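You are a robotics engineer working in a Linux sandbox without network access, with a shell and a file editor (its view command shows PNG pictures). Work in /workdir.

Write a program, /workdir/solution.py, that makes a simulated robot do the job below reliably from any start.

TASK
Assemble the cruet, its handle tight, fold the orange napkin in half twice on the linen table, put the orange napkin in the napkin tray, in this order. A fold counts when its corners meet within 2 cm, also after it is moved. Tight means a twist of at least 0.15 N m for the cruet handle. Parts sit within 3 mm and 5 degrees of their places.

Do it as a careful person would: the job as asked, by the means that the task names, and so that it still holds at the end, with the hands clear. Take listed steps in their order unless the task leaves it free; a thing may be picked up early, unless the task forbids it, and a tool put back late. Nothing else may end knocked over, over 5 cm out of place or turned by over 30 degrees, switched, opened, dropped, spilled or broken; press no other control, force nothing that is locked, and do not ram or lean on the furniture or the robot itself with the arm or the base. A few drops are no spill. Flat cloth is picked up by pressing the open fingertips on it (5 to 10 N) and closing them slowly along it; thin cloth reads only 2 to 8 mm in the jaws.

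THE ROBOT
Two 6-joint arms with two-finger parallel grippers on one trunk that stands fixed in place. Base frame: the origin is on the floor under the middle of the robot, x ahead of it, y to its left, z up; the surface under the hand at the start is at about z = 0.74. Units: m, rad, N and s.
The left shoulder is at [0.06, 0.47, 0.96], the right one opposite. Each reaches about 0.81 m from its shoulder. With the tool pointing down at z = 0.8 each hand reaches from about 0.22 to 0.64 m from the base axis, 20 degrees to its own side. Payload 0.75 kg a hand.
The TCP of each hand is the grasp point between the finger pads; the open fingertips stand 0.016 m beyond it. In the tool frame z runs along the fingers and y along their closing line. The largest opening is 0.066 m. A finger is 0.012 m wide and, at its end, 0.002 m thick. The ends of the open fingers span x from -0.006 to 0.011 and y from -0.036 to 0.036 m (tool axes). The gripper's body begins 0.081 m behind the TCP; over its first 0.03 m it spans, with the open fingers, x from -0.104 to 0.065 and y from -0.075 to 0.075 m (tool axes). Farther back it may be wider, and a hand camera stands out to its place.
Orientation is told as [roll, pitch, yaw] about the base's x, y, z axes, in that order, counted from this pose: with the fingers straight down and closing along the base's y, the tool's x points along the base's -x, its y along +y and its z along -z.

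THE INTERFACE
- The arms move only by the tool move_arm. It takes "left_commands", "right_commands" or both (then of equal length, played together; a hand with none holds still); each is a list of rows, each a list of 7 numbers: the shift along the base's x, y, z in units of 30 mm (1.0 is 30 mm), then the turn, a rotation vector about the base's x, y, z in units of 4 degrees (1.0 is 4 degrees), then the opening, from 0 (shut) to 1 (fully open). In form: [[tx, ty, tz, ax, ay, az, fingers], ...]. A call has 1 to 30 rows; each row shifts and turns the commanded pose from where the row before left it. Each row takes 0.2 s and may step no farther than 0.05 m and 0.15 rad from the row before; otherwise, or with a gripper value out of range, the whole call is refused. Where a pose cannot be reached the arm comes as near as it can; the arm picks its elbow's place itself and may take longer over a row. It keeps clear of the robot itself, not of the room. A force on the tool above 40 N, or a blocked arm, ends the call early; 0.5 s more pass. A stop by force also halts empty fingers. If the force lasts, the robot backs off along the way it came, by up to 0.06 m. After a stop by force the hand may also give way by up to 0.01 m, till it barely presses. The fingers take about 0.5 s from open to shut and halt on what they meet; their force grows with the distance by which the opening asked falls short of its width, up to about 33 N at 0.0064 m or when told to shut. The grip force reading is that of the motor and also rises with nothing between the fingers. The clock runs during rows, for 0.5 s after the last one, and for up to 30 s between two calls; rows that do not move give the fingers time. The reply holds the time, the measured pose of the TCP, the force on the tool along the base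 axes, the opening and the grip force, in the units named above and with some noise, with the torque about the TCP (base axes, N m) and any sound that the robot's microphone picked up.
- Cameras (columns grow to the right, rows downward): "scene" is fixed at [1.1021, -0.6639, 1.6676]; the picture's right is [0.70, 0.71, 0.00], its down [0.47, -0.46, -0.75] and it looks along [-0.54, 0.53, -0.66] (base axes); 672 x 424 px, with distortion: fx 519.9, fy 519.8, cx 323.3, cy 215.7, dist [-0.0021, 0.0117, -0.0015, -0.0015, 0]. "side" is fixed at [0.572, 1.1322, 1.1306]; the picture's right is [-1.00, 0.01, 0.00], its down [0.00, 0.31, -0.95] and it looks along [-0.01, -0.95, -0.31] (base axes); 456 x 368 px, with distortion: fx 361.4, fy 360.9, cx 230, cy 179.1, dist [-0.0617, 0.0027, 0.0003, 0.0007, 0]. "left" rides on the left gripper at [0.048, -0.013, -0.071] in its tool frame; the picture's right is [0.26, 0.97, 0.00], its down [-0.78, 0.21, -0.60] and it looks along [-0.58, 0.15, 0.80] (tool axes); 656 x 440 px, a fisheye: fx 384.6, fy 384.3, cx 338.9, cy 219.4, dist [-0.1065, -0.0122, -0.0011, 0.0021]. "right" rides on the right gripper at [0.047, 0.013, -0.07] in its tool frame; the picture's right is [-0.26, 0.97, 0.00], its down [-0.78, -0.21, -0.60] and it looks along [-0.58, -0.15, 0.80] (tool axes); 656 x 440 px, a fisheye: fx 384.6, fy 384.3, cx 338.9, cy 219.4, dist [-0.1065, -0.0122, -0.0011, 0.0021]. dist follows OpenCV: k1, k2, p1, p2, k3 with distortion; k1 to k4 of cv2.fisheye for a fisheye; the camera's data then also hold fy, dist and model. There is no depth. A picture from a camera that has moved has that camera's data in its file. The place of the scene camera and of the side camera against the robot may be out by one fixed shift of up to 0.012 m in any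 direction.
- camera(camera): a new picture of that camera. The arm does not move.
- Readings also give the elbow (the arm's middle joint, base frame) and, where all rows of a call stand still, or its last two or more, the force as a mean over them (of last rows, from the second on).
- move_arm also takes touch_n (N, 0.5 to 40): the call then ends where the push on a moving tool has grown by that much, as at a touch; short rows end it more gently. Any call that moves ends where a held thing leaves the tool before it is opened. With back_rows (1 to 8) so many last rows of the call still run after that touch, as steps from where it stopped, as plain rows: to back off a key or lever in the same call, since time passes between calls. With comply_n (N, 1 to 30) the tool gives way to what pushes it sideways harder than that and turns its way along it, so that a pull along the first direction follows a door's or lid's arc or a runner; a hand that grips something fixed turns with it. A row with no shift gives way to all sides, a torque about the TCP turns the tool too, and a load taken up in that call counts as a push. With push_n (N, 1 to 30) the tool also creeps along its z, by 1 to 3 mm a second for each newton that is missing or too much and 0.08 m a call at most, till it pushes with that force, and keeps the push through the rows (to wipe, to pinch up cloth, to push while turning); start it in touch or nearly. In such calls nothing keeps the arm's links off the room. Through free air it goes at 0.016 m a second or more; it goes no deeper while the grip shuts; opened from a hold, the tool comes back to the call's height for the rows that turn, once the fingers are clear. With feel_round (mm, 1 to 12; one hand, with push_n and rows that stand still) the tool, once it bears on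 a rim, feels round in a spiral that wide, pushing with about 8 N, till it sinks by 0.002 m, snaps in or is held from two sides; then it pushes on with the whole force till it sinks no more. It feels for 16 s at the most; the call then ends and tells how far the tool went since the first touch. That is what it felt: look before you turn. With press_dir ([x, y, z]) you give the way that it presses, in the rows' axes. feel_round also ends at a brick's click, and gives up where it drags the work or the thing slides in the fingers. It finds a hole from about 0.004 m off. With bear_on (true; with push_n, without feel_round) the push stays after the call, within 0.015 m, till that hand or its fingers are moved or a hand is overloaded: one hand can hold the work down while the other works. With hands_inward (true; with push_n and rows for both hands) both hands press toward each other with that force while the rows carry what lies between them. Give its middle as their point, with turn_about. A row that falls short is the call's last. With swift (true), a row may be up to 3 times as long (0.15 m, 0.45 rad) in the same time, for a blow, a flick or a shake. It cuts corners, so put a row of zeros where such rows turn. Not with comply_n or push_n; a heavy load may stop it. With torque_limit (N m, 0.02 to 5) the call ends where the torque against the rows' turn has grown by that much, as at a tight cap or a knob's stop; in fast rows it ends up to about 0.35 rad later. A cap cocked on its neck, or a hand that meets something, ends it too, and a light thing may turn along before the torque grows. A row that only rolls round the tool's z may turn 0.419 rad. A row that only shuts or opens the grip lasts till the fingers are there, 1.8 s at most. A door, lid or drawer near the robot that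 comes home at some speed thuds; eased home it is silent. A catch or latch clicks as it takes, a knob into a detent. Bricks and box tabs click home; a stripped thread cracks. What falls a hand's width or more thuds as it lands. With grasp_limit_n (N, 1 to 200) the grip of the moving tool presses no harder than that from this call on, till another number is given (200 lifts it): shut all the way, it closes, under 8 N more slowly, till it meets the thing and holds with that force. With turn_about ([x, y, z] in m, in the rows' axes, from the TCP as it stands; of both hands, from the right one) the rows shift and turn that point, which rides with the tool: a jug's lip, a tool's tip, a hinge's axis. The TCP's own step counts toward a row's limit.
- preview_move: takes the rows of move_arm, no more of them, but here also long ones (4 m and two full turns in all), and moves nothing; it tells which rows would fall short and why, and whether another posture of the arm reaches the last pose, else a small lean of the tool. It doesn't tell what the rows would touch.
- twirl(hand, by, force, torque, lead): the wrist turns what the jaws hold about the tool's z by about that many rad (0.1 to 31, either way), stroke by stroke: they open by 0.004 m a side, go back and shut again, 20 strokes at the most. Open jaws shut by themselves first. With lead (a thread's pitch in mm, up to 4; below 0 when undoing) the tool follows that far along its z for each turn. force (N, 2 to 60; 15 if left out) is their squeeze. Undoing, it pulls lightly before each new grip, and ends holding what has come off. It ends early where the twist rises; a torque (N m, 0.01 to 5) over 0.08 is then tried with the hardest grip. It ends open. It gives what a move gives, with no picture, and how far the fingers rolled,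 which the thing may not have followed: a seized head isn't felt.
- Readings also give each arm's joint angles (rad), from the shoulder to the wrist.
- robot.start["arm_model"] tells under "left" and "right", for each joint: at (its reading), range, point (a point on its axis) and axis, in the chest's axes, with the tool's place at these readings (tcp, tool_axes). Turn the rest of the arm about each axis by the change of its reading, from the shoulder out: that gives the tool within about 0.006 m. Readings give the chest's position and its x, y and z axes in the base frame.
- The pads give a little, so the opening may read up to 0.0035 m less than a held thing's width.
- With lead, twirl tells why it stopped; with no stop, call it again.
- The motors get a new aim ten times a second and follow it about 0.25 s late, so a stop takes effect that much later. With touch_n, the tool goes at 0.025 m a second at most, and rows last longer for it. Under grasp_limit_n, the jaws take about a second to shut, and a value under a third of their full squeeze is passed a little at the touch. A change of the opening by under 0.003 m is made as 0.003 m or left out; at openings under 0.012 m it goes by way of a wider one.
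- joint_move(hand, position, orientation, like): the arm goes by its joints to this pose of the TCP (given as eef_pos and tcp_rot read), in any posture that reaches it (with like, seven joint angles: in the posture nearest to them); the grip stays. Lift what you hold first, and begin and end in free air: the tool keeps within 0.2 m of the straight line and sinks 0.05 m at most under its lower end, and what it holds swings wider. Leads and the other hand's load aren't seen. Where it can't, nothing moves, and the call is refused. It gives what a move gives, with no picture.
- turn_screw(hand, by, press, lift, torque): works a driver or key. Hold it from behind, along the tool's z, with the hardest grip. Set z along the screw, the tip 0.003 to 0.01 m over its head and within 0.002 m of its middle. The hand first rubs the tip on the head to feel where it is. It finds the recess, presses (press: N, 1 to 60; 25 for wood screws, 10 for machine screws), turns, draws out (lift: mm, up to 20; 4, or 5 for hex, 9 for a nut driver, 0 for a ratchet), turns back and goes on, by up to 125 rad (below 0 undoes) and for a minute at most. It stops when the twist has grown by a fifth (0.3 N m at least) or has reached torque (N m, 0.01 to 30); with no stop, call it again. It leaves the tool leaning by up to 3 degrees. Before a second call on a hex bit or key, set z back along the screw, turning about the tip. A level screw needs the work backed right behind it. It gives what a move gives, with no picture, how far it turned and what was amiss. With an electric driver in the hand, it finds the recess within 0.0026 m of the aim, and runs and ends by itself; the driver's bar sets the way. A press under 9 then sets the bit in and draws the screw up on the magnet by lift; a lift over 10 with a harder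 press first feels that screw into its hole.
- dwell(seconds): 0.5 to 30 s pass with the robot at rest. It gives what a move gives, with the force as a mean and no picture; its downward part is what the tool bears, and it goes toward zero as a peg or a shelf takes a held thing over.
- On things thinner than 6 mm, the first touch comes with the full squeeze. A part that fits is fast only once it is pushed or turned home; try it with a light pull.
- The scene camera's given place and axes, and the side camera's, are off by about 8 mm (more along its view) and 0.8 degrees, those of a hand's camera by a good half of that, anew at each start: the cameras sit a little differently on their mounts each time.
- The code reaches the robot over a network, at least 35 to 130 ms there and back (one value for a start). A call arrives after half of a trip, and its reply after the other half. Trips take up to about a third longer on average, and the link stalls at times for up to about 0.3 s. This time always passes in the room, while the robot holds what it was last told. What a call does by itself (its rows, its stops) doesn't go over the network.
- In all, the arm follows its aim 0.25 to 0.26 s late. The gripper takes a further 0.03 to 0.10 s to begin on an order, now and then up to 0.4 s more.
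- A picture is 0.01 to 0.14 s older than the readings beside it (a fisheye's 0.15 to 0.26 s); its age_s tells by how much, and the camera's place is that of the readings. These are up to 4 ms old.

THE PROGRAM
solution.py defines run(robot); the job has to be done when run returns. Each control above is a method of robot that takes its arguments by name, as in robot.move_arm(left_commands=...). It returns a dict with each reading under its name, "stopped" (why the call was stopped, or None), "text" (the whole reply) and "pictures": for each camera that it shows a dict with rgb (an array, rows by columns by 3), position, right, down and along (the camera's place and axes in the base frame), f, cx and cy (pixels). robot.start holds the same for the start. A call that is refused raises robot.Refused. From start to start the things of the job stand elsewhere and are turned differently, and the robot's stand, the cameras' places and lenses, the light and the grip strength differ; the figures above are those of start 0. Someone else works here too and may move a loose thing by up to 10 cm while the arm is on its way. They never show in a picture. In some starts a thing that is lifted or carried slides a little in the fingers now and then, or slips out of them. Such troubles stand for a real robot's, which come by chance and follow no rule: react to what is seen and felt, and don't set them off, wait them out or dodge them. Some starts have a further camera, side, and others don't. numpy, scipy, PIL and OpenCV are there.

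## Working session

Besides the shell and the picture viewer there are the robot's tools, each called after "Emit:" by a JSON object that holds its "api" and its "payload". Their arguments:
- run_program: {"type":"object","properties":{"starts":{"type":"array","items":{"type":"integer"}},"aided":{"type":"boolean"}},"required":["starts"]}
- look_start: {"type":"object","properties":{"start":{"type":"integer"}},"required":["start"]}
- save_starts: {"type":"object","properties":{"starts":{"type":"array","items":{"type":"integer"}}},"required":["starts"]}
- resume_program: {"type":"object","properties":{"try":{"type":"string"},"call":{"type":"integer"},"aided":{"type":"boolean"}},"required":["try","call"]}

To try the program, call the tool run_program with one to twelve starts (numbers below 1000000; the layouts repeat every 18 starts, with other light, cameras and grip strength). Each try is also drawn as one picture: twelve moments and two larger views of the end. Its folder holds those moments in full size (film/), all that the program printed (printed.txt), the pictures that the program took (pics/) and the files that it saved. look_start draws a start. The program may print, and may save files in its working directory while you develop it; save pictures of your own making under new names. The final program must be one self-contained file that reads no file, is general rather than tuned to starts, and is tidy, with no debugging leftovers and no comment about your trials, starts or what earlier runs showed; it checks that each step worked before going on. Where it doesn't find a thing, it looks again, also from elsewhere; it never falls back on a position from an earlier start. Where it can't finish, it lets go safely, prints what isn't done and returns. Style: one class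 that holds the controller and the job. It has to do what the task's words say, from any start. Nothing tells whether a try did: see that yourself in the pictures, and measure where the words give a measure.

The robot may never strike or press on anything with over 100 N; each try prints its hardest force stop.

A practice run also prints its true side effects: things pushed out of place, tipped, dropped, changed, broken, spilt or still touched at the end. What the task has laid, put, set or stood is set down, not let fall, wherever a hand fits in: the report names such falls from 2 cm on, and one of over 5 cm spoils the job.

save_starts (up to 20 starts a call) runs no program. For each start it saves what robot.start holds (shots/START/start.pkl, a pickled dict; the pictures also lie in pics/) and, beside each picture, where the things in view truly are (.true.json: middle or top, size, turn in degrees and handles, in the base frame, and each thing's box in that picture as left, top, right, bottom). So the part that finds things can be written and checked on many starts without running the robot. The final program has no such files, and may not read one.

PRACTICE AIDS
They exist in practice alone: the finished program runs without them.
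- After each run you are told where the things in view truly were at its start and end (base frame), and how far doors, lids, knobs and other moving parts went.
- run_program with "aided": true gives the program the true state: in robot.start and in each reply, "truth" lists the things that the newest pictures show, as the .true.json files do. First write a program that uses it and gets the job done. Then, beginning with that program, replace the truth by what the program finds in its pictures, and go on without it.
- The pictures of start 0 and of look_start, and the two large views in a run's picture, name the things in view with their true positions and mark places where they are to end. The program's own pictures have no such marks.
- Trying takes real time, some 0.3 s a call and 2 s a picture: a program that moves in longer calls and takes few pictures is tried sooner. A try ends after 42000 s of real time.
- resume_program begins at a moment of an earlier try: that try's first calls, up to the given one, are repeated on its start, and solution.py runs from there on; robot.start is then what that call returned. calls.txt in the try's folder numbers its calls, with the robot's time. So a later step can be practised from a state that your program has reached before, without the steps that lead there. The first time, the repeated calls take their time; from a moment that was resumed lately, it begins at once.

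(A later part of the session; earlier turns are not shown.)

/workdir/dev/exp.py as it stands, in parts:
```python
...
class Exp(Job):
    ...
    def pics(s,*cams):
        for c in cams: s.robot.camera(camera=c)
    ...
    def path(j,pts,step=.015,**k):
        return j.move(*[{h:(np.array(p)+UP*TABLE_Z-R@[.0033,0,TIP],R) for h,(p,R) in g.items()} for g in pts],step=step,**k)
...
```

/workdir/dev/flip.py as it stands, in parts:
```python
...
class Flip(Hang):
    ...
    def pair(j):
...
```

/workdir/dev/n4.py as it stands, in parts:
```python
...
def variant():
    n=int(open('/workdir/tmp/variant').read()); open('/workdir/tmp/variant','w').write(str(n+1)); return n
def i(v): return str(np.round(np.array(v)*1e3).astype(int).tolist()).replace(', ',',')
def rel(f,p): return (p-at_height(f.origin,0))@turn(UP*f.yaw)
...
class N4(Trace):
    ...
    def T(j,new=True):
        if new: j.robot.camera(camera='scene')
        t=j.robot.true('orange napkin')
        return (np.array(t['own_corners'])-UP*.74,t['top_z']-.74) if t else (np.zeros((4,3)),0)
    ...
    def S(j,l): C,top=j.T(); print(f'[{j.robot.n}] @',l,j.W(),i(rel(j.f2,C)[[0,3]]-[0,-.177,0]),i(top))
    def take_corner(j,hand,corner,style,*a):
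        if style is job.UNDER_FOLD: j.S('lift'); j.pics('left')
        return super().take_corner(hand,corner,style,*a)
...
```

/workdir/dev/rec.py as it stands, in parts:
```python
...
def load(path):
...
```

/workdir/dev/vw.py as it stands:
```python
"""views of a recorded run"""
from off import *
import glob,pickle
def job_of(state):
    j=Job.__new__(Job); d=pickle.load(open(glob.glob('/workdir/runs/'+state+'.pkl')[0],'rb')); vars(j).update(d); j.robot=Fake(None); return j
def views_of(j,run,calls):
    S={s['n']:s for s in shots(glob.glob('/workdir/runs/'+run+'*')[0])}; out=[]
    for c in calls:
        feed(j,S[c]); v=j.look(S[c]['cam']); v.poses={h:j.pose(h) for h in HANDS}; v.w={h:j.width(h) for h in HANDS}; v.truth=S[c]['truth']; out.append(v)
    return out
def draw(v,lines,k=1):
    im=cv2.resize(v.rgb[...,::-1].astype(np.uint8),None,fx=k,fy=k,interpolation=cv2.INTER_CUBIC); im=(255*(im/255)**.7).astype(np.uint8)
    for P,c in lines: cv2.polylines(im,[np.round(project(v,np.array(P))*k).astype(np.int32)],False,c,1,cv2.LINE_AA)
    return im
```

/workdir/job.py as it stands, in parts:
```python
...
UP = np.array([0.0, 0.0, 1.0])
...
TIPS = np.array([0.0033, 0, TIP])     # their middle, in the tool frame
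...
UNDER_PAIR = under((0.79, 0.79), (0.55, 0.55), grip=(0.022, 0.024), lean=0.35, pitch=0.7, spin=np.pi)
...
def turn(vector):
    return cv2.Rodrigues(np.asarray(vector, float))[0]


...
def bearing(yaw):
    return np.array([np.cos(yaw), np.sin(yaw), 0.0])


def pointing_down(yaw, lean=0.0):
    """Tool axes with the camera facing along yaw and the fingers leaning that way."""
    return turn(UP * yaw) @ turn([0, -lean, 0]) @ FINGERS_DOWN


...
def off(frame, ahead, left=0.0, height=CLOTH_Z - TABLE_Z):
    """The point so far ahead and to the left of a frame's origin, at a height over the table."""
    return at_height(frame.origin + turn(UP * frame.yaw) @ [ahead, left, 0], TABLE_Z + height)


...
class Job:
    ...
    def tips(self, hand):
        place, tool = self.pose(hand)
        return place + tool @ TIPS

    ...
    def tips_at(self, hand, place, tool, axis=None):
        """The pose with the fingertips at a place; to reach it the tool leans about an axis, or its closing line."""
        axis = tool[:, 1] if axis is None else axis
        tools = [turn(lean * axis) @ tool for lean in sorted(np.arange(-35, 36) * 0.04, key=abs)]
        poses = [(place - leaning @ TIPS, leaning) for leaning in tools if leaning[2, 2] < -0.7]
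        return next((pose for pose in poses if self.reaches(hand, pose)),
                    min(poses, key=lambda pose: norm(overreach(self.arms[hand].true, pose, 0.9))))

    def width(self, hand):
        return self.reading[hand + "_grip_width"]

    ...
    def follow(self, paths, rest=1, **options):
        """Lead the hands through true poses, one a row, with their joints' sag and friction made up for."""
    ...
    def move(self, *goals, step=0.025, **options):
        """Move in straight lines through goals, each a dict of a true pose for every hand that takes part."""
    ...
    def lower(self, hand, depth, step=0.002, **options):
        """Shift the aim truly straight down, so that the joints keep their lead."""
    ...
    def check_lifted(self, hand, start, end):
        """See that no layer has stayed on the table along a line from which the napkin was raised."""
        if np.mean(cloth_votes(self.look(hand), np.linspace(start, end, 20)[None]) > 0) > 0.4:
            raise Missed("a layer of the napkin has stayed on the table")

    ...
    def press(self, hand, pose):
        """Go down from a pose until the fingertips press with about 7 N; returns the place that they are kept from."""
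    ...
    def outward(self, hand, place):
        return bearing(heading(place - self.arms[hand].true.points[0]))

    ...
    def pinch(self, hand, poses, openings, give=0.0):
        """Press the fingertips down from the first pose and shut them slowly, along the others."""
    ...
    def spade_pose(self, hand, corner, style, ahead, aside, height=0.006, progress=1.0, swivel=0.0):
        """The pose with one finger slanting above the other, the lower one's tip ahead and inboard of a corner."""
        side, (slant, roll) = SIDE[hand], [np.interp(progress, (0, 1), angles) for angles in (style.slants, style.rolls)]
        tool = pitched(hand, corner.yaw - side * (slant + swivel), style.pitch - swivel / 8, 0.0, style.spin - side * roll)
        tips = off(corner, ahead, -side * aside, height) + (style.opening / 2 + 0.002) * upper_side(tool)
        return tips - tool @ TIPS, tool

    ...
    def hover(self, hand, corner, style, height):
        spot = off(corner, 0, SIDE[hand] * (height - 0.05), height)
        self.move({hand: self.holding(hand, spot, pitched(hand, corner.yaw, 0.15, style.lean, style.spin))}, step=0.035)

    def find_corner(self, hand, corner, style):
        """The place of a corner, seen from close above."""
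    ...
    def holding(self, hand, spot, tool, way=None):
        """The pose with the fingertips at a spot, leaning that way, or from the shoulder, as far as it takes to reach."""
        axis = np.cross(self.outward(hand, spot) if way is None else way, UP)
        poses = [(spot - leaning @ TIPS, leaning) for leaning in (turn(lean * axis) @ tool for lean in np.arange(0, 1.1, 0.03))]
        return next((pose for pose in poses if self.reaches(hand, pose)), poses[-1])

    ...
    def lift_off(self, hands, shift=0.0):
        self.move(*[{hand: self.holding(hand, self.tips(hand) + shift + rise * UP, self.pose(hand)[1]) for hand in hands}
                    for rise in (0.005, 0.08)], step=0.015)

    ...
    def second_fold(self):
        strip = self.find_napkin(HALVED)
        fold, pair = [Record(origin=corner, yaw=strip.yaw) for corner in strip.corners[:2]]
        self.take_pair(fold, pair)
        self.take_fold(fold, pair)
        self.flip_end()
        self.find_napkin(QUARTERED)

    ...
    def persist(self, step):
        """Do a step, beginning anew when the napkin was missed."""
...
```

```bash
cd /workdir && cat src/30_control.py
```

```text
class Job:
    """The controller of both arms and the steps of the job."""

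    def __init__(self, robot):
        self.robot = robot
        self.reading = robot.start
        self.arms = {hand: self.arm_record(hand) for hand in HANDS}
        self.stand = None             # pose of the cruet stand
        self.places = {}              # foot of each part where it was last seen
        self.handled = set()          # the parts that have been in the hand
        self.seated = set()           # the parts that are on the stand
        self.sightings = []           # views with the pixels of landmarks in them
        self.marks = {}               # where each landmark lies
        self.scene_error = np.zeros(6)
        self.held = None              # pose of the part in the right hand, in the tool frame
        self.napkin = None            # its outline where it was last seen
        self.taken = {}               # the pose in which each hand last shut on the napkin
        self.span = 0.0               # between the fingertips that hold the napkin's hem
        self.bites = cycle(BITES)     # how the fold is scooped up next
        self.grips = {}               # how each hand holds its corner

    # ---- Arms ----

    def arm_record(self, hand):
        start = self.robot.start
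        model, chest = start["arm_model"][hand], np.array(start["chest position"])
        chain = Record(rest=np.array(model["at"])[JOINTS], points=np.array(model["point"])[JOINTS] + chest,
                       axes=unit(np.array(model["axis"])[JOINTS]), tcp=np.array(model["tcp"]) + chest,
                       tool=turn(turn_vector(np.array(model["tool_axes"]).T)))
        arm = Record(read=chain, true=chain, skew=np.zeros(3), senses=np.zeros(6), aim=self.read_pose(hand),
                     opening=OPENING, ranges=np.array(model["range"])[JOINTS])
        picture = start["pictures"][hand]
        tcp, tool = arm.aim
        arm.mount = (tool.T @ (picture["position"] - tcp), tool.T @ self.camera_axes(picture))
        return arm

    def read_pose(self, hand):
        return (np.array(self.reading[hand + "_eef_pos"]),
                Rotation.from_euler("xyz", self.reading[hand + "_tcp_rot"]).as_matrix() @ FINGERS_DOWN)

    def angles(self, hand):
        return inverse(self.arms[hand].read, self.read_pose(hand), np.array(self.reading[hand + "_joint angles"])[JOINTS])

    def pose(self, hand):
        """Where the tool truly is."""
        return forward(self.arms[hand].true, self.angles(hand))[:2]

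    def tips(self, hand):
        place, tool = self.pose(hand)
        return place + tool @ TIPS

    def reaches(self, hand, pose):
        arm = self.arms[hand]
        if overreach(arm.true, pose, 0.98).any():
            return False
        angles = inverse(arm.true, pose, self.angles(hand))
        return np.minimum(angles - arm.ranges[:, 0], arm.ranges[:, 1] - angles).min() > 0.025

    def tips_at(self, hand, place, tool, axis=None):
        """The pose with the fingertips at a place; to reach it the tool leans about an axis, or its closing line."""
        axis = tool[:, 1] if axis is None else axis
        tools = [turn(lean * axis) @ tool for lean in sorted(np.arange(-35, 36) * 0.04, key=abs)]
        poses = [(place - leaning @ TIPS, leaning) for leaning in tools if leaning[2, 2] < -0.7]
        return next((pose for pose in poses if self.reaches(hand, pose)),
                    min(poses, key=lambda pose: norm(overreach(self.arms[hand].true, pose, 0.9))))

    def width(self, hand):
        return self.reading[hand + "_grip_width"]

    def send(self, aims, **options):
        """Play commanded poses, one a row, in as many calls as it takes; returns why it stopped early, if it did."""
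        for first in range(0, max(map(len, aims.values())), 30):
            stopped = self.play({hand: poses[first:first + 30] for hand, poses in aims.items()}, **options)
            if stopped:
                return stopped
        return None

    def play(self, aims, openings=(), **options):
        """One call of move_arm, keeping track of the pose and the opening that each hand is left aiming at."""
        passed = {hand: [self.arms[hand].aim] for hand in aims}
        for hand, poses in aims.items():
            arm, rows = self.arms[hand], []
            for row, (place, tool) in enumerate(poses):
                arm.opening = openings[row] if row < len(openings) else arm.opening
                shift, spin = place - arm.aim[0], turn_vector(tool @ arm.aim[1].T)
                shift, spin = shift / max(1, norm(shift) / 0.049), spin / max(1, norm(spin) / 0.148)
                rows.append([*map(float, shift / 0.03), *map(float, spin / np.radians(4)), float(arm.opening / OPENING)])
                arm.aim = arm.aim[0] + shift, turn(spin) @ arm.aim[1]
                passed[hand].append(arm.aim)
            options[hand + "_commands"] = rows
        self.reading = self.robot.move_arm(**options)
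        stopped = self.reading["stopped"] or "".join(self.reading["text"].partition("out of reach")[1:]).split("\n")[0]
        for hand in aims if stopped else ():
            arm, (place, tool) = self.arms[hand], self.read_pose(hand)
            if "row's line" in stopped or not self.reading["stopped"]:
                row = int(re.search(r"rows? (\d+)", stopped)[1])
                start, end = passed[hand][row - 1:row + 1]
                way = unit(end[0] - start[0]) * (norm(end[0] - start[0]) > 1e-6)
                arm.aim = end[0] + way * ((place - end[0]) @ way), end[1]
            else:
                arm.aim = place, tool
        return stopped

    def follow(self, paths, rest=1, **options):
        """Lead the hands through true poses, one a row, with their joints' sag and friction made up for."""
        aims = {}
        for hand, path in paths.items():
            arm, angles, aims[hand] = self.arms[hand], self.angles(hand), []
            for pose in path:
                wanted = inverse(arm.true, pose, angles)
                arm.senses = np.clip(arm.senses + (wanted - angles) / 0.001, -1, 1)
                angles = wanted
                led = np.clip(angles + joint_lead(arm.read, angles, arm.senses), *(arm.ranges + [0.025, -0.025]).T)
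                aims[hand].append(forward(arm.read, led)[:2])
            aims[hand] += aims[hand][-1:] * rest
        return self.send(aims, **options)

    def move(self, *goals, step=0.025, **options):
        """Move in straight lines through goals, each a dict of a true pose for every hand that takes part."""
        paths = {hand: [self.pose(hand)] for hand in goals[0]}
        for goal in goals:
            count = max(max(norm(goal[hand][0] - path[-1][0]) / step,
                            norm(turn_vector(goal[hand][1] @ path[-1][1].T)) / 0.11) for hand, path in paths.items())
            for hand, path in paths.items():
                path += between(path[-1], goal[hand], int(count) + 1)
        return self.follow({hand: path[1:] for hand, path in paths.items()}, **options)

    def settle(self, hand, pose, point, within=0.0006):
        """Come down on a pose in the same way again and again, aiming off by the last miss of a point of the tool."""
        arm, (place, axes) = self.arms[hand], pose
        angles = inverse(arm.true, pose, self.angles(hand))
        arm.senses = np.where(inverse(arm.true, (place - 0.01 * UP, axes), angles) < angles, -1.0, 1.0)
        for attempt in range(8):
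            angles = inverse(arm.true, (place, axes), angles)
            back = angles + joint_lead(arm.read, angles, -arm.senses) - 0.006 * arm.senses
            ahead = angles + joint_lead(arm.read, angles, arm.senses)
            self.send({hand: [forward(arm.read, back + (ahead - back) * t)[:2] for t in (0, 0, 0.6, 0.85, 1, 1)]})
            tcp, tool = self.pose(hand)
            miss = pose[0] - tcp + (pose[1] - tool) @ point
            if norm(miss * [1, 1, 0.3]) < within + 0.00005 * attempt:
                break
            place = place + miss / min(attempt + 1.3, 3)

    def lower(self, hand, depth, step=0.002, **options):
        """Shift the aim truly straight down, so that the joints keep their lead."""
        arm = self.arms[hand]
        aim = inverse(arm.read, arm.aim, self.angles(hand))
        tcp, tool = forward(arm.true, aim)[:2]
        path = between((tcp, tool), (tcp - depth * UP, tool), min(int(abs(depth) / step) + 1, 29))
        return self.send({hand: [forward(arm.read, inverse(arm.true, pose, aim))[:2] for pose in path + path[-1:]]},
                         **options)

    def roll(self, hand, angle, step, **options):
        """Turn the wrist alone, clockwise as the tool sees it."""
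        place, tool = self.arms[hand].aim
        turns = np.linspace(0, angle, int(abs(angle) / step) + 2)[1:]
        return self.send({hand: [(place, tool @ turn(UP * a)) for a in turns]}, **options)

    def unroll(self, hand):
        """Turn the wrist to the middle of its range."""
        self.roll(hand, -self.angles(hand)[5], 0.145)

    def relax(self, hand):
        """Take the lead for friction out of the aim, so that the arm stays put when shaken."""
        arm, angles = self.arms[hand], self.angles(hand)
        arm.senses = np.zeros(6)
        self.send({hand: [forward(arm.read, angles + joint_lead(arm.read, angles, arm.senses))[:2]]})

    def stay(self, hands, rows, **options):
        return self.send({hand: [self.arms[hand].aim] * rows for hand in hands}, **options)

    def set_opening(self, hands, opening, rows=3, **options):
        for hand in hands:
            self.arms[hand].opening = min(opening, OPENING)
        return self.stay(hands, rows, **options)

    def reset_aim(self, hand):
        """In free air, give the arm an absolute aim, so that the commanded pose is known exactly."""
        place, tool = self.read_pose(hand)
        place = place + 0.01 * UP
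        try:
            self.reading = self.robot.joint_move(hand=hand, position=place.tolist(),
                                                 orientation=list(self.reading[hand + "_tcp_rot"]),
                                                 like=list(self.reading[hand + "_joint angles"]))
        except self.robot.Refused:
            return
        self.arms[hand].aim = place, tool

    # ---- Cameras ----

    @staticmethod
    def camera_axes(picture):
        return turn(turn_vector(np.array([picture["right"], picture["down"], picture["along"]]).T))

    def look(self, camera):
        """A new picture with its camera's true pose and a mask of the pixels that show the room."""
        picture = self.robot.camera(camera=camera)["pictures"][camera]
        rgb = np.asarray(picture["rgb"], np.float32)
        view = Record(camera=camera, rgb=rgb, image=cv2.GaussianBlur(255 * (rgb / 255) ** 0.75, (0, 0), 0.7),
                      focal=np.array([picture["f"], picture.get("fy", picture["f"])]),
                      centre=np.array([picture["cx"], picture["cy"]]), dist=np.array(picture.get("dist", [0.0] * 5)),
                      fisheye=picture.get("model") == "fisheye",
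                      given=(np.array(picture["position"]), self.camera_axes(picture)))
        free = np.zeros(rgb.shape[:2], np.float32)
        free[1:-1, 1:-1] = 1
        if camera in HANDS:
            view.angles = self.angles(camera)
            view.place, view.axes = self.arms[camera].mount
            for side in (-1, 1):
                for block in (FINGER_BLOCKS + [0, self.width(camera) / 2, 0]) * [1, side, 1]:
                    cloud = np.linspace(block[:, None], block[None], 6).reshape(-1, 3)
                    cv2.fillConvexPoly(free, cv2.convexHull(project(view, cloud).astype(np.int32)), 0)
        view.free = cv2.erode(free, np.ones((7, 7)))
        return self.located(view)

    def located(self, view):
        """The view with its camera's pose as the calibration now has it."""
        if view.camera in HANDS:
            arm = self.arms[view.camera]
            tcp, tool = forward(arm.true, view.angles)[:2]
            skewed = tool @ turn(arm.skew)
            view.place, view.axes = tcp + TIP * tool[:, 2] + skewed @ (arm.mount[0] - TIP * UP), skewed @ arm.mount[1]
        else:
            view.place, view.axes = view.given[0] + self.scene_error[:3], turn(self.scene_error[3:]) @ view.given[1]
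        return view

    def calibrate_camera(self, hand):
        """Find the hand camera's place on the tool from the dark fingers' edges; returns the share that fits."""
        arm, view = self.arms[hand], self.look(hand)
        view.place, view.axes = arm.mount
        points, tangents = [], []
        for side in (-1, 1):
            for start, end in (FINGER_EDGES + [0, self.width(hand) / 2, 0]) * [1, side, 1]:
                points.append(np.linspace(start, end, 22)[1:-1])
                tangents.append(np.tile((end - start) * side, (20, 1)))
        points, tangents = np.vstack(points), np.vstack(tangents)
        normals = edge_normals(view, points, tangents)[1]
        ticks = np.arange(-0.016, 0.0161, 0.001)
        shifts = np.stack(np.meshgrid(ticks, ticks[4:-4], ticks), -1).reshape(-1, 1, 3)
        pixels = project(view, points[::3] - shifts)
        light = np.log(cv2.GaussianBlur(view.rgb.max(2), (0, 0), 1.5) + 20)
        contrast = sample(light, pixels + 4 * normals[::3]) - sample(light, pixels - 4 * normals[::3])
        shift = shifts[np.clip(contrast, -0.8, 0.8).sum(1).argmax(), 0]
        for reach in (6, 3, 2):
            pixels, normals = edge_normals(view, points - shift, tangents)
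            offsets, strength = find_edges(view.image, pixels, normals, reach, np.full((len(pixels), 3), -0.5))
            targets, good = pixels + normals * offsets[:, None], strength > 10
            fit = least_squares(lambda s: ((project(view, points - s) - targets) * normals).sum(1) * good, shift,
                                loss="soft_l1", f_scale=0.4, x_scale=0.001)
            shift = fit.x
        share = np.mean(good & (np.abs(fit.fun) < 1.2))
        if share > 0.6:
            arm.mount = arm.mount[0] + shift, arm.mount[1]
        return share

    def note_marks(self, view, marks):
        """Keep the pixels at which a view shows landmarks."""
        if marks:
            self.marks.update(marks)
            self.sightings.append((view, list(marks), project(view, list(marks.values()))))

    def calibrate_arms(self):
        """Fit the arms' and cameras' errors to all landmarks seen; returns the share of sightings that agree."""
        doubt, names = np.r_[ARM_DOUBT, ARM_DOUBT, SCENE_DOUBT], list(self.marks)

        def misses(values):
            *arm_errors, self.scene_error = np.split(values[:len(doubt)] * doubt, [len(ARM_DOUBT), -6])
            for arm, errors in zip(self.arms.values(), arm_errors):
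                arm.true, arm.skew = with_errors(arm.read, errors), errors[-3:]
            for name, place in zip(names, values[len(doubt):].reshape(-1, 2) / 100):
                self.marks[name] = at_height(place, self.marks[name][2])
            return np.concatenate([(project(self.located(view), [self.marks[name] for name in seen]) - pixels).ravel()
                                   for view, seen, pixels in self.sightings])

        def costs(values, scale):
            miss = misses(values)
            return np.r_[2 * np.sign(miss) * scale * np.sqrt(np.log1p((miss / scale) ** 2)), values[:len(doubt)]]

        values = np.r_[np.zeros(len(doubt)), np.ravel([self.marks[name][:2] for name in names]) * 100]
        for scale in (20.0, 1.5):
            values = least_squares(costs, values, args=(scale,), max_nfev=25).x
        return np.mean(np.abs(misses(values)) < 2)
```

```bash
cd /workdir && cat > tmp/q1.py <<'E'
import sys,re; sys.path[:0]=['/workdir/dev','/workdir']
from vw import *
np.set_printoptions(precision=1,suppress=True,linewidth=200)
r,lo,hi=sys.argv[1],int(sys.argv[2]),int(sys.argv[3]); d=glob.glob('runs/'+r+'*')[0]
for name,kw,q in load(d):
    if name!='camera' and lo<=q['n']<=hi:
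        c=np.array(kw.get('left_commands',np.zeros((0,7))))
        print(q['n'],name,len(c),'cmd',c[:,:3].sum(0)*30,'pos',np.array(q['left_eef_pos'])*1e3,'F',q['left_wrist_force'],'T',q['left_wrist_torque'],(q['stopped'] or '')[:150], q['text'][:60] if len(sys.argv)>4 else '')
E
python3 tmp/q1.py 214_start88 129 150; python3 tmp/q1.py 214_start67 125 143
```

```text
Traceback (most recent call last):
  File "/workdir/tmp/q1.py", line 6, in <module>
    if name!='camera' and lo<=q['n']<=hi:
                              ~^^^^^
KeyError: 'n'
Traceback (most recent call last):
  File "/workdir/tmp/q1.py", line 6, in <module>
    if name!='camera' and lo<=q['n']<=hi:
                              ~^^^^^
KeyError: 'n'
```

```bash
cd /workdir && sed -i "s/lo<=q\['n'\]<=hi/lo<=q.get('n',-1)<=hi/" tmp/q1.py; python3 tmp/q1.py 214_start88 129 150; python3 tmp/q1.py 214_start67 125 143
```

```text
129 move_arm 4 cmd [ -4.1   3.8 -60.4] pos [ 411.1   99.0  771.2] F [2.5, -1.5, 2.1] T [0.05, 0.14, -0.06]  
130 move_arm 6 cmd [ 3.3  3.1 -5.0] pos [ 412.5   97.8  764.7] F [0.9, -1.4, 3.1] T [0.08, 0.16, -0.08]  
131 move_arm 6 cmd [ 0.9 -1.2  0.4] pos [ 413.4   96.2  766.5] F [0.8, -0.9, 3.3] T [0.05, 0.01, -0.11]  
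132 move_arm 5 cmd [ -0.1  -0.0 -12.0] pos [ 413.1   96.3  756.9] F [-4.0, 3.3, 8.5] T [0.16, 0.17, -0.1]  
133 move_arm 2 cmd [-0.0 -0.0 -2.1] pos [ 413.5   96.0  756.8] F [-5.5, 5.5, 10.0] T [0.09, 0.17, -0.07]  
134 move_arm 0 cmd [ 0.0  0.0  0.0] pos [ 413.5   96.0  756.8] F [-5.6, 5.0, 11.8] T [0.1, 0.16, -0.1]  
135 move_arm 0 cmd [ 0.0  0.0  0.0] pos [ 413.5   96.0  756.8] F [-6.1, 5.1, 11.5] T [0.11, 0.16, -0.07]  
138 move_arm 1 cmd [-9.7 -4.5  0.9] pos [ 414.6   95.6  756.8] F [-5.9, 6.6, 10.5] T [-0.2, 0.17, -0.07]  
140 move_arm 1 cmd [-8.7 -5.4  0.7] pos [ 415.3   96.2  757.0] F [-6.9, 7.3, 10.0] T [-0.09, -0.06, 0.1]  
142 move_arm 1 cmd [-11.9  -8.6   0.7] pos [ 416.0   96.7  757.1] F [-0.2, 0.3, 9.7] T [0.05, 0.29, -0.07]  
144 move_arm 1 cmd [-15.7 -13.2   0.7] pos [ 417.3   97.5  756.9] F [-3.9, 3.9, 8.8] T [-0.1, 0.02, 0.06]  
146 move_arm 1 cmd [-18.4 -16.2   0.8] pos [ 417.7   97.7  756.9] F [-1.0, 1.4, 9.7] T [0.2, 0.13, 0.02]  
148 move_arm 6 cmd [-17.5 -25.6   5.6] pos [ 418.0   97.8  757.0] F [-4.8, 4.4, 8.3] T [-0.16, 0.01, 0.02]  
125 move_arm 4 cmd [ -5.5   3.5 -60.4] pos [ 421.3  100.7  769.3] F [1.6, -0.5, 2.4] T [0.16, 0.02, -0.1]  
126 move_arm 6 cmd [-0.0 -0.0 -5.0] pos [ 420.6  100.9  765.0] F [1.8, -0.5, 3.2] T [0.14, 0.02, 0.04]  
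127 move_arm 5 cmd [ -0.1   0.0 -12.0] pos [ 420.8  100.2  757.2] F [0.6, 0.0, 7.6] T [0.2, 0.1, 0.11]  
128 move_arm 0 cmd [ 0.0  0.0  0.0] pos [ 420.8  100.2  757.2] F [0.5, -1.0, 7.6] T [0.19, 0.05, 0.1]  
129 move_arm 0 cmd [ 0.0  0.0  0.0] pos [ 421.5  101.6  757.1] F [1.6, 1.1, 8.2] T [0.22, 0.05, -0.05]  
132 move_arm 1 cmd [-5.4 -2.0 -1.1] pos [ 421.0  100.2  757.1] F [7.8, -5.2, 9.5] T [0.03, 0.31, -0.1]  
134 move_arm 1 cmd [-2.7 -1.6 -0.0] pos [ 418.8   98.9  757.2] F [1.0, 0.5, 8.2] T [-0.05, -0.1, -0.12]  
136 move_arm 1 cmd [ 2.9 -6.8  4.8] pos [ 416.4   96.1  757.1] F [-7.2, 11.0, 6.9] T [0.02, -0.14, -0.08]  
138 move_arm 1 cmd [-1.9 -4.0  0.1] pos [ 413.2   88.8  757.3] F [-1.5, 3.8, 5.6] T [-0.01, -0.07, -0.09]  
140 move_arm 1 cmd [-7.4  3.1 -4.8] pos [ 410.7   88.3  757.1] F [7.4, -5.7, 7.4] T [0.11, 0.1, -0.08]  
142 move_arm 6 cmd [ 1.2 -8.9  4.8] pos [ 408.5   85.5  757.3] F [-7.4, 10.4, 5.6] T [-0.09, 0.03, -0.05]  
```

```bash
cd /workdir
cat > tmp/x9.py <<'E'
import sys; sys.path[:0]=['/workdir/dev']
from n4 import *
class Stop(Exception): pass
class Y(N4):
    def assemble_cruet(j): pass
    def take_pair(j, fold, pair):
        j.f2=fold; D,E=.047,.007
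        for tilt,extra in j.plan:
            fold.origin = j.find_corner("left", fold, UNDER_PAIR); C0,t0=j.T(False)
            openings = np.linspace(D-E, 0, 9)
            poses = [j.tips_at('left', off(fold, .017, -D+o/2, 0.01), turn(-tilt*bearing(fold.yaw))@pointing_down(fold.yaw)) for o in openings]
            (place,tool),j.arms['left'].opening=poses[0],openings[0]
            j.move({'left':(place+.04*UP,tool)},{'left':(place+.005*UP,tool)},step=.02)
            shift=j.press('left',poses[0])-place-tool@TIPS-extra*UP-.003*j.outward('left',place)
            if extra: j.lower('left',extra)
            F=j.reading['left_wrist_force'][2]; y0=rel(fold,j.tips('left'))[1]+(D-E)/2
            poses=[(p+shift,t) for p,t in poses]
            j.follow({'left':poses},rest=4,openings=openings); C1,t1=j.T(); w=j.width('left'); y1=rel(fold,j.tips('left'))[1]-w/2; F1=j.reading['left_wrist_force'][2]
            print(j.robot.n,'%%',tilt,extra,'F',F,F1,'w',i(w*10),'out',i(y0),'pin',i(y1),'moved',i(((C1-C0)@turn(UP*fold.yaw))[[0,3],1]),'was',i(rel(fold,C0)[[0,3],1]+.177),'top',i([t0,t1]))
            j.follow({'left':poses[::-1]},rest=2,openings=openings[::-1]); j.lift_off(['left'])
        raise Stop
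    def set_down(j):
        if j.stage: print('FAIL',sys.exc_info()[1]); raise Stop
        super().set_down()
def run(robot):
    j=Y(robot,'214_start67/fold1'); j.plan=[(-.02,.005),(-.02,0),(0,.005),(-.04,.005),(.02,.005),(0,0)]
    try: j.second_fold()
    except Stop: pass
E
cp tmp/x9.py solution.py; grep -h "fold1" runs/214_start67/out.txt; sed -n 1,60p dev/tr.py
```

```text
[107] ## fold1 0-3[0,1] 1-2[-2,5] z [1,1,1,1] gap 5 top 8
SAVED fold1 call 107
"""Exp with a trace of the job's steps (out.txt) and of true movements of things"""
from exp import *
import job,traceback,time
FULL=dict(column='cruet column',handle='cruet handle',mustard='mustard pot',oregano='oregano pot',pepper='pepper pot',salt='salt pot',stand='cruet stand')
def mm(v): return '('+' '.join(f'{x*1000:.1f}' for x in v)+')'
def short(x):
    if isinstance(x,(bool,np.bool_,str,int)) or x is None: return str(x)[:70]
    if isinstance(x,(float,np.floating)): return f'{x:.3f}'
    if isinstance(x,np.ndarray) and x.shape==(3,): return mm(x)
    if isinstance(x,Record) and hasattr(x,'support'): return f'fit{mm(x.place)} s{x.support:.2f} n{x.count} c{getattr(x,"colour",0):.2f}'
    if isinstance(x,Record) and hasattr(x,'twist'): return f'{"S" if x.reached else "-"} {x.twist:.2f}'
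    if isinstance(x,Record) and hasattr(x,'torque'): return str(x.torque)
    return ''
class Trace(Exp):
    last={}; depth=0
    def rel(s,n):
        a,b=s.robot.true(FULL[n]),s.robot.true(FULL['stand'])
        if not(a and b): return ''
        f=lambda t:at_height(t['centre'],t['foot_top_z'][0])
        return f"true{mm(f(a)-f(b)-turn(UP*np.radians(b['yaw']+90))@PARTS[n].seat)} tilt{a['tilt']}"
    def watch(s):
        for t in s.robot.truth or []:
            if 'centre' in t and 'bread' not in t['name']:
                c=np.array(t['centre']); o=s.last.get(t['name'])
                if o is None or norm(c-o[0])>.012 or abs(t.get('tilt',0)-o[1])>4:
                    if o is not None and (t['name'] not in s.busy or abs(t.get('tilt',0)-o[1])>4): print(f'  !! [{s.robot.n}]',t['name'],mm(o[0]),'->',mm(c),t.get('yaw'),'tilt',t.get('tilt'))
                    s.last[t['name']]=c,t.get('tilt',0)
    busy=()
    def play(s,*a,**k):
        r=super().play(*a,**k)
        extra=[x for x in s.reading['text'].split('\n') if not x.startswith(('left_','right_','chest','t:','left joints allow','right joints allow','stop'))]
        if r or extra: print(f'  ** [{s.robot.n}]',(r or '')[:110],*extra)
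        s.watch(); return r
    def look(s,c):
        v=super().look(c); s.watch(); return v
    def search_part(s,*a):
        s.lastfit=super().search_part(*a); return s.lastfit
def traced(name,extra=None,save=False):
    def f(s,*a,**k):
        n0=s.robot.n
        if save: s.save(f'{name}{n0}')
        if name=='insert': s.busy=(FULL[a[0]],)
        r=getattr(super(Trace,s),name)(*a,**k)
        if name=='sits': s.busy=()
        print(f'[{n0}-{s.robot.n}]',name,*filter(None,map(short,a)),'->',short(r),extra(s,*a) if extra else ''); return r
    setattr(Trace,name,f)
traced('pick',lambda s,n:f'w{s.width("right")} {short(s.lastfit)}'); traced('insert',lambda s,n:mm(s.held_pose()[0]-s.seat(n))); traced('put_back'); traced('wiggle'); traced('take_stock')
traced('sight_held',lambda s,v,n:f'held{mm(s.held[0])} pitch{np.degrees(s.held[1][0,2]):.1f} seen{mm(s.held_pose()[0]-s.seat(n))} {s.rel(n)}')
traced('sits',lambda s,n:f'seen{mm(s.places[n]-s.seat(n))} {s.rel(n)}')
traced('is_down'); traced('turn_handle',lambda s,*a:f'w{s.width("right")}'); traced('tighten',lambda s:(s.look('right') and 0,s.rel('handle'),[(t['centre'],t['yaw']) for t in map(s.robot.true,('cruet handle','cruet stand')) if t]),save=True)
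traced('fit_part',save=True)
```

Emit:
{"api": "resume_program", "payload": {"try": "214_start67", "call": 107, "aided": true}}

```text
start 67: the program ran to its end; ended at 287 s after 76 calls; force stops 0; side effects: none; picture: runs/215_start67/film.png
truly, at the start (base frame, m): salt pot middle [0.355, -0.272, 0.775], turned -90.0 degrees; pepper pot middle [0.355, -0.342, 0.775], turned -90.0 degrees; oregano pot middle [0.433, -0.45, 0.775], turned -90.0 degrees; mustard pot middle [0.352, -0.418, 0.775], turned -90.0 degrees; cruet column middle [0.5, -0.45, 0.771], turned -90.0 degrees; cruet handle middle [0.55, -0.42, 0.764], turned -90.0 degrees; orange napkin middle [0.399, -0.019, 0.741], its own corners [[0.197, 0.131, 0.741], [0.252, -0.22, 0.741], [0.599, -0.165, 0.741], [0.546, 0.177, 0.741]], 98% lying open; linen table top [0.545, -0.02, 0.74], turned -90.0 degrees; napkin tray top [0.445, 0.32, 0.745], turned -90.0 degrees; cruet tray middle [0.445, -0.36, 0.746], turned -90.0 degrees; cruet stand middle [0.489, -0.324, 0.783], turned -90.0 degrees
truly, at the end (base frame, m): salt pot middle [0.355, -0.272, 0.775], turned -90.0 degrees; pepper pot middle [0.355, -0.342, 0.775], turned -90.0 degrees; oregano pot middle [0.433, -0.45, 0.775], turned -90.0 degrees; mustard pot middle [0.352, -0.418, 0.775], turned -90.0 degrees; cruet column middle [0.5, -0.45, 0.771], turned -90.0 degrees; cruet handle middle [0.55, -0.42, 0.764], turned -90.0 degrees; orange napkin middle [0.49, -0.05, 0.742], its own corners [[0.298, -0.015, 0.741], [0.593, -0.209, 0.741], [0.607, -0.212, 0.741], [0.297, -0.052, 0.741]], 51% lying open; linen table top [0.545, -0.02, 0.74], turned -90.0 degrees; napkin tray top [0.445, 0.32, 0.745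], turned -90.0 degrees; napkin tray middle [0.445, 0.32, 0.755], turned -90.0 degrees; cruet tray middle [0.445, -0.36, 0.746], turned -90.0 degrees; cruet stand middle [0.489, -0.324, 0.783], turned -90.0 degrees
```

```bash
cd /workdir; grep -hE "%%|FAIL|\*\*|Error" $(ls -td runs/*|head -1)/out.txt
```

```text
122 %% -0.02 0.005 F 14.3 8.6 w 20 out -7 pin -40 moved [5,2] was [5,5] top [8,16]
133 %% -0.02 0 F 7.9 7.3 w 18 out -7 pin -44 moved [-8,-12] was [14,11] top [14,21]
145 %% 0 0.005 F 16.4 10.2 w 90 out -7 pin -41 moved [9,7] was [19,11] top [14,20]
158 %% -0.04 0.005 F 15.4 10.2 w 79 out -8 pin -42 moved [7,7] was [17,8] top [15,19]
170 %% 0.02 0.005 F 16.0 10.5 w 29 out -6 pin -38 moved [1,-10] was [23,14] top [17,24]
181 %% 0 0 F 10.5 7.8 w 27 out -7 pin -40 moved [18,4] was [24,7] top [18,23]
```

```bash
cd /workdir && cat > dev/sc.py <<'E'
"""scoop experiments: Y.P = (D pin depth, first opening, tilts, extra press)"""
from n4 import *
class Stop(Exception): pass
class Y(N4):
    def assemble_cruet(j): pass
    def watcher(j):
        P=Record(origin=off(j.f2,0,-.177),yaw=j.f2.yaw); j.arms['right'].opening=.066
        j.hover('right',P,UNDER_FOLD,.06); j.move({'right':j.spade_pose('right',P,UNDER_FOLD,-.05,.1,.006,0,.1)})
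    extra=0
    def press(j,hand,pose):
        r=super().press(hand,pose)
        if j.extra: j.lower(hand,j.extra)
        j.F=j.reading[hand+'_wrist_force'][2]; return r-j.extra*UP
    def bite(j,fold):
        D,W,tilts,j.extra=j.P[:4]; X=j.P[4] if len(j.P)>4 else .017
        openings = np.linspace(W, 0, 9)
        poses = [j.tips_at('left', off(fold, X, -D+o/2, 0.01), turn(-t*bearing(fold.yaw))@pointing_down(fold.yaw)) for o,t in zip(openings,np.linspace(*tilts,9))]
        j.pinch('left', poses, openings, 0.003 * bearing(fold.yaw - np.pi / 2)); return D
    def take_pair(j, fold, pair):
        j.f2=fold; fold.origin = j.find_corner("left", fold, UNDER_PAIR); j.S('flat'); D=j.bite(fold); j.S('shut')
        print('%%',j.P,'F',j.F,j.reading['left_wrist_force'][2],'pin',i(rel(fold,j.tips('left'))[:2]))
        top, tool = off(fold, 0.023, -D-.016, 0.058), turn(-0.8 * bearing(fold.yaw)) @ pointing_down(fold.yaw)
        j.move({"left": j.holding("left", top, tool)}, step=0.015)
        j.check_lifted("left", off(fold, 0.012, -D-.006), off(fold, 0.012, -D-.041))
        pair.origin = j.take_corner("right", pair, UNDER_FOLD, repeat(top - 0.02 * bearing(fold.yaw))).origin
    def slip_under(j,hand,corner,style,entry):
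        if style is UNDER_FOLD:
            j.move({hand:j.spade_pose(hand,corner,style,-.05,entry-.015,.006,0,.1)}); j.pics('right'); print(j.robot.n,'profile')
        super().slip_under(hand,corner,style,entry)
    def take_fold(j,fold,pair):
        j.S('pair'); raise Stop
    def set_down(j):
        if j.stage: print('FAIL',sys.exc_info()[1]); raise Stop
        super().set_down()
    def go(j,f):
        try: j.persist(f)
        except Stop: pass
E
cat > tmp/h2.py <<'E'
import sys,glob,re
for r in sys.argv[1:]:
  for d in sorted(glob.glob(f'/workdir/runs/{r}_*')):
    T=open(d+'/out.txt').read(); o=[]
    for l,w,c,t in re.findall(r'@ (\w+) w(\S+) (\S+) (\d+)',T):
        c=eval(c); w=eval(w); o.append(f"{l} "+(f'w{w[0]} ' if l in('shut','lift') else f'w{w[1]} ' if l!='flat' else '')+f"({c[0][1]},{c[1][1]})"+(f' dx{c[1][0]-c[0][0]} T={round(sum((a-b)**2 for a,b in zip(*c))**.5)}' if l in('pair','both','mid') else '' if l=='lift' else f' h{t}'))
    print(d[14:].replace('start',''),*re.findall(r'%% (.*)',T),'|',' '.join(o),*[x[:40] for x in re.findall(r'FAIL (.*)',T)])
E
cat > solution.py <<'E'
import sys; sys.path[:0]=['/workdir/dev']
from sc import *
V=[(.047,.04,(0,0),.005),(.047,.04,(-.012,-.012),.005),(.034,.064,(.01,.05),0),(.034,.064,(.01,.05),.005),(.034,.064,(0,.02),.005),(.034,.064,(0,.02),0)]
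def run(robot):
    j=Y(robot,'214_start67/fold1'); j.P=V[variant()]; j.go(j.second_fold)
E
echo 0 > tmp/variant
```

```text
(no output)
```

Emit:
{"api": "resume_program", "payload": {"try": "214_start67", "call": 107, "aided": true}}

```text
start 67: the program ran to its end; ended at 189 s after 40 calls; force stops 0; side effects: dinner napkin is still touched; picture: runs/216_start67/film.png
truly, at the start (base frame, m): salt pot middle [0.355, -0.272, 0.775], turned -90.0 degrees; pepper pot middle [0.355, -0.342, 0.775], turned -90.0 degrees; oregano pot middle [0.433, -0.45, 0.775], turned -90.0 degrees; mustard pot middle [0.352, -0.418, 0.775], turned -90.0 degrees; cruet column middle [0.5, -0.45, 0.771], turned -90.0 degrees; cruet handle middle [0.55, -0.42, 0.764], turned -90.0 degrees; orange napkin middle [0.399, -0.019, 0.741], its own corners [[0.197, 0.131, 0.741], [0.252, -0.22, 0.741], [0.599, -0.165, 0.741], [0.546, 0.177, 0.741]], 98% lying open; linen table top [0.545, -0.02, 0.74], turned -90.0 degrees; napkin tray top [0.445, 0.32, 0.745], turned -90.0 degrees; cruet tray middle [0.445, -0.36, 0.746], turned -90.0 degrees; cruet stand middle [0.489, -0.324, 0.783], turned -90.0 degrees
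truly, at the end (base frame, m): salt pot middle [0.355, -0.272, 0.775], turned -90.0 degrees; pepper pot middle [0.355, -0.342, 0.775], turned -90.0 degrees; oregano pot middle [0.433, -0.45, 0.775], turned -90.0 degrees; mustard pot middle [0.352, -0.418, 0.775], turned -90.0 degrees; cruet column middle [0.5, -0.45, 0.771], turned -90.0 degrees; cruet handle middle [0.55, -0.42, 0.764], turned -90.0 degrees; orange napkin middle [0.5, -0.045, 0.75], its own corners [[0.324, 0.001, 0.775], [0.59, -0.212, 0.741], [0.598, -0.214, 0.741], [0.331, -0.008, 0.768]], 45% lying open; linen table top [0.545, -0.02, 0.74], turned -90.0 degrees; napkin tray top [0.445, 0.32, 0.745], turned -90.0 degrees; napkin tray middle [0.445, 0.32, 0.755], turned -90.0 degrees; cruet stand middle [0.489, -0.324, 0.783], turned -90.0 degrees; cruet tray middle [0.445, -0.36, 0.746], turned -90.0 degrees
```

Emit:
{"api": "resume_program", "payload": {"try": "214_start67", "call": 107, "aided": true}}

```text
start 67: the program ran to its end; ended at 168 s after 22 calls; force stops 0; side effects: dinner napkin is still touched; picture: runs/217_start67/film.png
truly, at the start (base frame, m): salt pot middle [0.355, -0.272, 0.775], turned -90.0 degrees; pepper pot middle [0.355, -0.342, 0.775], turned -90.0 degrees; oregano pot middle [0.433, -0.45, 0.775], turned -90.0 degrees; mustard pot middle [0.352, -0.418, 0.775], turned -90.0 degrees; cruet column middle [0.5, -0.45, 0.771], turned -90.0 degrees; cruet handle middle [0.55, -0.42, 0.764], turned -90.0 degrees; orange napkin middle [0.399, -0.019, 0.741], its own corners [[0.197, 0.131, 0.741], [0.252, -0.22, 0.741], [0.599, -0.165, 0.741], [0.546, 0.177, 0.741]], 98% lying open; linen table top [0.545, -0.02, 0.74], turned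 -90.0 degrees; napkin tray top [0.445, 0.32, 0.745], turned -90.0 degrees; cruet tray middle [0.445, -0.36, 0.746], turned -90.0 degrees; cruet stand middle [0.489, -0.324, 0.783], turned -90.0 degrees
truly, at the end (base frame, m): salt pot middle [0.355, -0.272, 0.775], turned -90.0 degrees; pepper pot middle [0.355, -0.342, 0.775], turned -90.0 degrees; oregano pot middle [0.433, -0.45, 0.775], turned -90.0 degrees; mustard pot middle [0.352, -0.418, 0.775], turned -90.0 degrees; cruet column middle [0.5, -0.45, 0.771], turned -90.0 degrees; cruet handle middle [0.55, -0.42, 0.764], turned -90.0 degrees; orange napkin middle [0.504, -0.048, 0.747], its own corners [[0.314, 0.0, 0.741], [0.592, -0.218, 0.741], [0.598, -0.219, 0.741], [0.316, -0.004, 0.741]], 46% lying open; linen table top [0.545, -0.02, 0.74], turned -90.0 degrees; napkin tray top [0.445, 0.32, 0.745], turned -90.0 degrees; napkin tray middle [0.445, 0.32, 0.755], turned -90.0 degrees; cruet tray middle [0.445, -0.36, 0.746], turned -90.0 degrees; cruet stand middle [0.489, -0.324, 0.783], turned -90.0 degrees
```

Emit:
{"api": "resume_program", "payload": {"try": "214_start67", "call": 107, "aided": true}}

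```text
start 67: the program ran to its end; ended at 184 s after 36 calls; force stops 0; side effects: dinner napkin is still touched; picture: runs/218_start67/film.png
truly, at the start (base frame, m): salt pot middle [0.355, -0.272, 0.775], turned -90.0 degrees; pepper pot middle [0.355, -0.342, 0.775], turned -90.0 degrees; oregano pot middle [0.433, -0.45, 0.775], turned -90.0 degrees; mustard pot middle [0.352, -0.418, 0.775], turned -90.0 degrees; cruet column middle [0.5, -0.45, 0.771], turned -90.0 degrees; cruet handle middle [0.55, -0.42, 0.764], turned -90.0 degrees; orange napkin middle [0.399, -0.019, 0.741], its own corners [[0.197, 0.131, 0.741], [0.252, -0.22, 0.741], [0.599, -0.165, 0.741], [0.546, 0.177, 0.741]], 98% lying open; linen table top [0.545, -0.02, 0.74], turned -90.0 degrees; napkin tray top [0.445, 0.32, 0.745], turned -90.0 degrees; cruet tray middle [0.445, -0.36, 0.746], turned -90.0 degrees; cruet stand middle [0.489, -0.324, 0.783], turned -90.0 degrees
truly, at the end (base frame, m): salt pot middle [0.355, -0.272, 0.775], turned -90.0 degrees; pepper pot middle [0.355, -0.342, 0.775], turned -90.0 degrees; oregano pot middle [0.433, -0.45, 0.775], turned -90.0 degrees; mustard pot middle [0.352, -0.418, 0.775], turned -90.0 degrees; cruet column middle [0.5, -0.45, 0.771], turned -90.0 degrees; cruet handle middle [0.55, -0.42, 0.764], turned -90.0 degrees; orange napkin middle [0.498, -0.04, 0.747], its own corners [[0.316, 0.001, 0.769], [0.593, -0.207, 0.741], [0.598, -0.208, 0.741], [0.327, -0.023, 0.767]], 48% lying open; linen table top [0.545, -0.02, 0.74], turned -90.0 degrees; napkin tray top [0.445, 0.32, 0.745], turned -90.0 degrees; napkin tray middle [0.445, 0.32, 0.755], turned -90.0 degrees; cruet stand middle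 [0.489, -0.324, 0.783], turned -90.0 degrees; cruet tray middle [0.445, -0.36, 0.746], turned -90.0 degrees
```

Emit:
{"api": "resume_program", "payload": {"try": "214_start67", "call": 107, "aided": true}}

```text
start 67: the program ran to its end; ended at 184 s after 37 calls; force stops 0; side effects: dinner napkin is still touched; picture: runs/219_start67/film.png
truly, at the start (base frame, m): salt pot middle [0.355, -0.272, 0.775], turned -90.0 degrees; pepper pot middle [0.355, -0.342, 0.775], turned -90.0 degrees; oregano pot middle [0.433, -0.45, 0.775], turned -90.0 degrees; mustard pot middle [0.352, -0.418, 0.775], turned -90.0 degrees; cruet column middle [0.5, -0.45, 0.771], turned -90.0 degrees; cruet handle middle [0.55, -0.42, 0.764], turned -90.0 degrees; orange napkin middle [0.399, -0.019, 0.741], its own corners [[0.197, 0.131, 0.741], [0.252, -0.22, 0.741], [0.599, -0.165, 0.741], [0.546, 0.177, 0.741]], 98% lying open; linen table top [0.545, -0.02, 0.74], turned -90.0 degrees; napkin tray top [0.445, 0.32, 0.745], turned -90.0 degrees; cruet tray middle [0.445, -0.36, 0.746], turned -90.0 degrees; cruet stand middle [0.489, -0.324, 0.783], turned -90.0 degrees
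truly, at the end (base frame, m): salt pot middle [0.355, -0.272, 0.775], turned -90.0 degrees; pepper pot middle [0.355, -0.342, 0.775], turned -90.0 degrees; oregano pot middle [0.433, -0.45, 0.775], turned -90.0 degrees; mustard pot middle [0.352, -0.418, 0.775], turned -90.0 degrees; cruet column middle [0.5, -0.45, 0.771], turned -90.0 degrees; cruet handle middle [0.55, -0.42, 0.764], turned -90.0 degrees; orange napkin middle [0.501, -0.044, 0.748], its own corners [[0.318, 0.005, 0.769], [0.589, -0.213, 0.741], [0.596, -0.215, 0.741], [0.332, -0.019, 0.768]], 47% lying open; linen table top [0.545, -0.02, 0.74], turned -90.0 degrees; napkin tray top [0.445, 0.32, 0.745], turned -90.0 degrees; napkin tray middle [0.445, 0.32, 0.755], turned -90.0 degrees; cruet stand middle [0.489, -0.324, 0.783], turned -90.0 degrees; cruet tray middle [0.445, -0.36, 0.746], turned -90.0 degrees
```

Emit:
{"api": "resume_program", "payload": {"try": "214_start67", "call": 107, "aided": true}}

```text
start 67: the program ran to its end; ended at 188 s after 39 calls; force stops 0; side effects: dinner napkin is still touched; picture: runs/220_start67/film.png
truly, at the start (base frame, m): salt pot middle [0.355, -0.272, 0.775], turned -90.0 degrees; pepper pot middle [0.355, -0.342, 0.775], turned -90.0 degrees; oregano pot middle [0.433, -0.45, 0.775], turned -90.0 degrees; mustard pot middle [0.352, -0.418, 0.775], turned -90.0 degrees; cruet column middle [0.5, -0.45, 0.771], turned -90.0 degrees; cruet handle middle [0.55, -0.42, 0.764], turned -90.0 degrees; orange napkin middle [0.399, -0.019, 0.741], its own corners [[0.197, 0.131, 0.741], [0.252, -0.22, 0.741], [0.599, -0.165, 0.741], [0.546, 0.177, 0.741]], 98% lying open; linen table top [0.545, -0.02, 0.74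], turned -90.0 degrees; napkin tray top [0.445, 0.32, 0.745], turned -90.0 degrees; cruet tray middle [0.445, -0.36, 0.746], turned -90.0 degrees; cruet stand middle [0.489, -0.324, 0.783], turned -90.0 degrees
truly, at the end (base frame, m): salt pot middle [0.355, -0.272, 0.775], turned -90.0 degrees; pepper pot middle [0.355, -0.342, 0.775], turned -90.0 degrees; oregano pot middle [0.433, -0.45, 0.775], turned -90.0 degrees; mustard pot middle [0.352, -0.418, 0.775], turned -90.0 degrees; cruet column middle [0.5, -0.45, 0.771], turned -90.0 degrees; cruet handle middle [0.55, -0.42, 0.764], turned -90.0 degrees; orange napkin middle [0.5, -0.042, 0.747], its own corners [[0.318, 0.01, 0.768], [0.589, -0.211, 0.741], [0.596, -0.212, 0.741], [0.325, -0.016, 0.767]], 48% lying open; linen table top [0.545, -0.02, 0.74], turned -90.0 degrees; napkin tray top [0.445, 0.32, 0.745], turned -90.0 degrees; napkin tray middle [0.445, 0.32, 0.755], turned -90.0 degrees; cruet stand middle [0.489, -0.324, 0.783], turned -90.0 degrees; cruet tray middle [0.445, -0.36, 0.746], turned -90.0 degrees
```

```bash
cd /workdir; python3 tmp/h2.py 216 217 218 219 220
```

```text
216_67 (0.047, 0.04, (0, 0), 0.005) F 13.9 10.5 pin [22,-40] | flat (6,6) h8 shut w32 (23,11) h21 lift w25 (18,10) pair w20 (11,8) dx11 T=13
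217_67 (0.047, 0.04, (-0.012, -0.012), 0.005) F 13.2 8.1 pin [18,-41] | flat (5,5) h8 shut w23 (7,4) h15 a layer of the napkin has stayed on the 
218_67 (0.034, 0.064, (0.01, 0.05), 0) F 7.0 6.4 pin [18,-33] | flat (5,5) h8 shut w20 (11,9) h23 lift w20 (2,0) pair w18 (5,-7) dx24 T=27
219_67 (0.034, 0.064, (0.01, 0.05), 0.005) F 13.5 10.2 pin [22,-30] | flat (5,5) h8 shut w76 (11,7) h22 lift w25 (9,2) pair w20 (9,0) dx26 T=28
220_67 (0.034, 0.064, (0, 0.02), 0.005) F 16.3 10.7 pin [23,-28] | flat (5,5) h8 shut w67 (16,12) h22 lift w23 (10,8) pair w18 (13,-3) dx22 T=27
```

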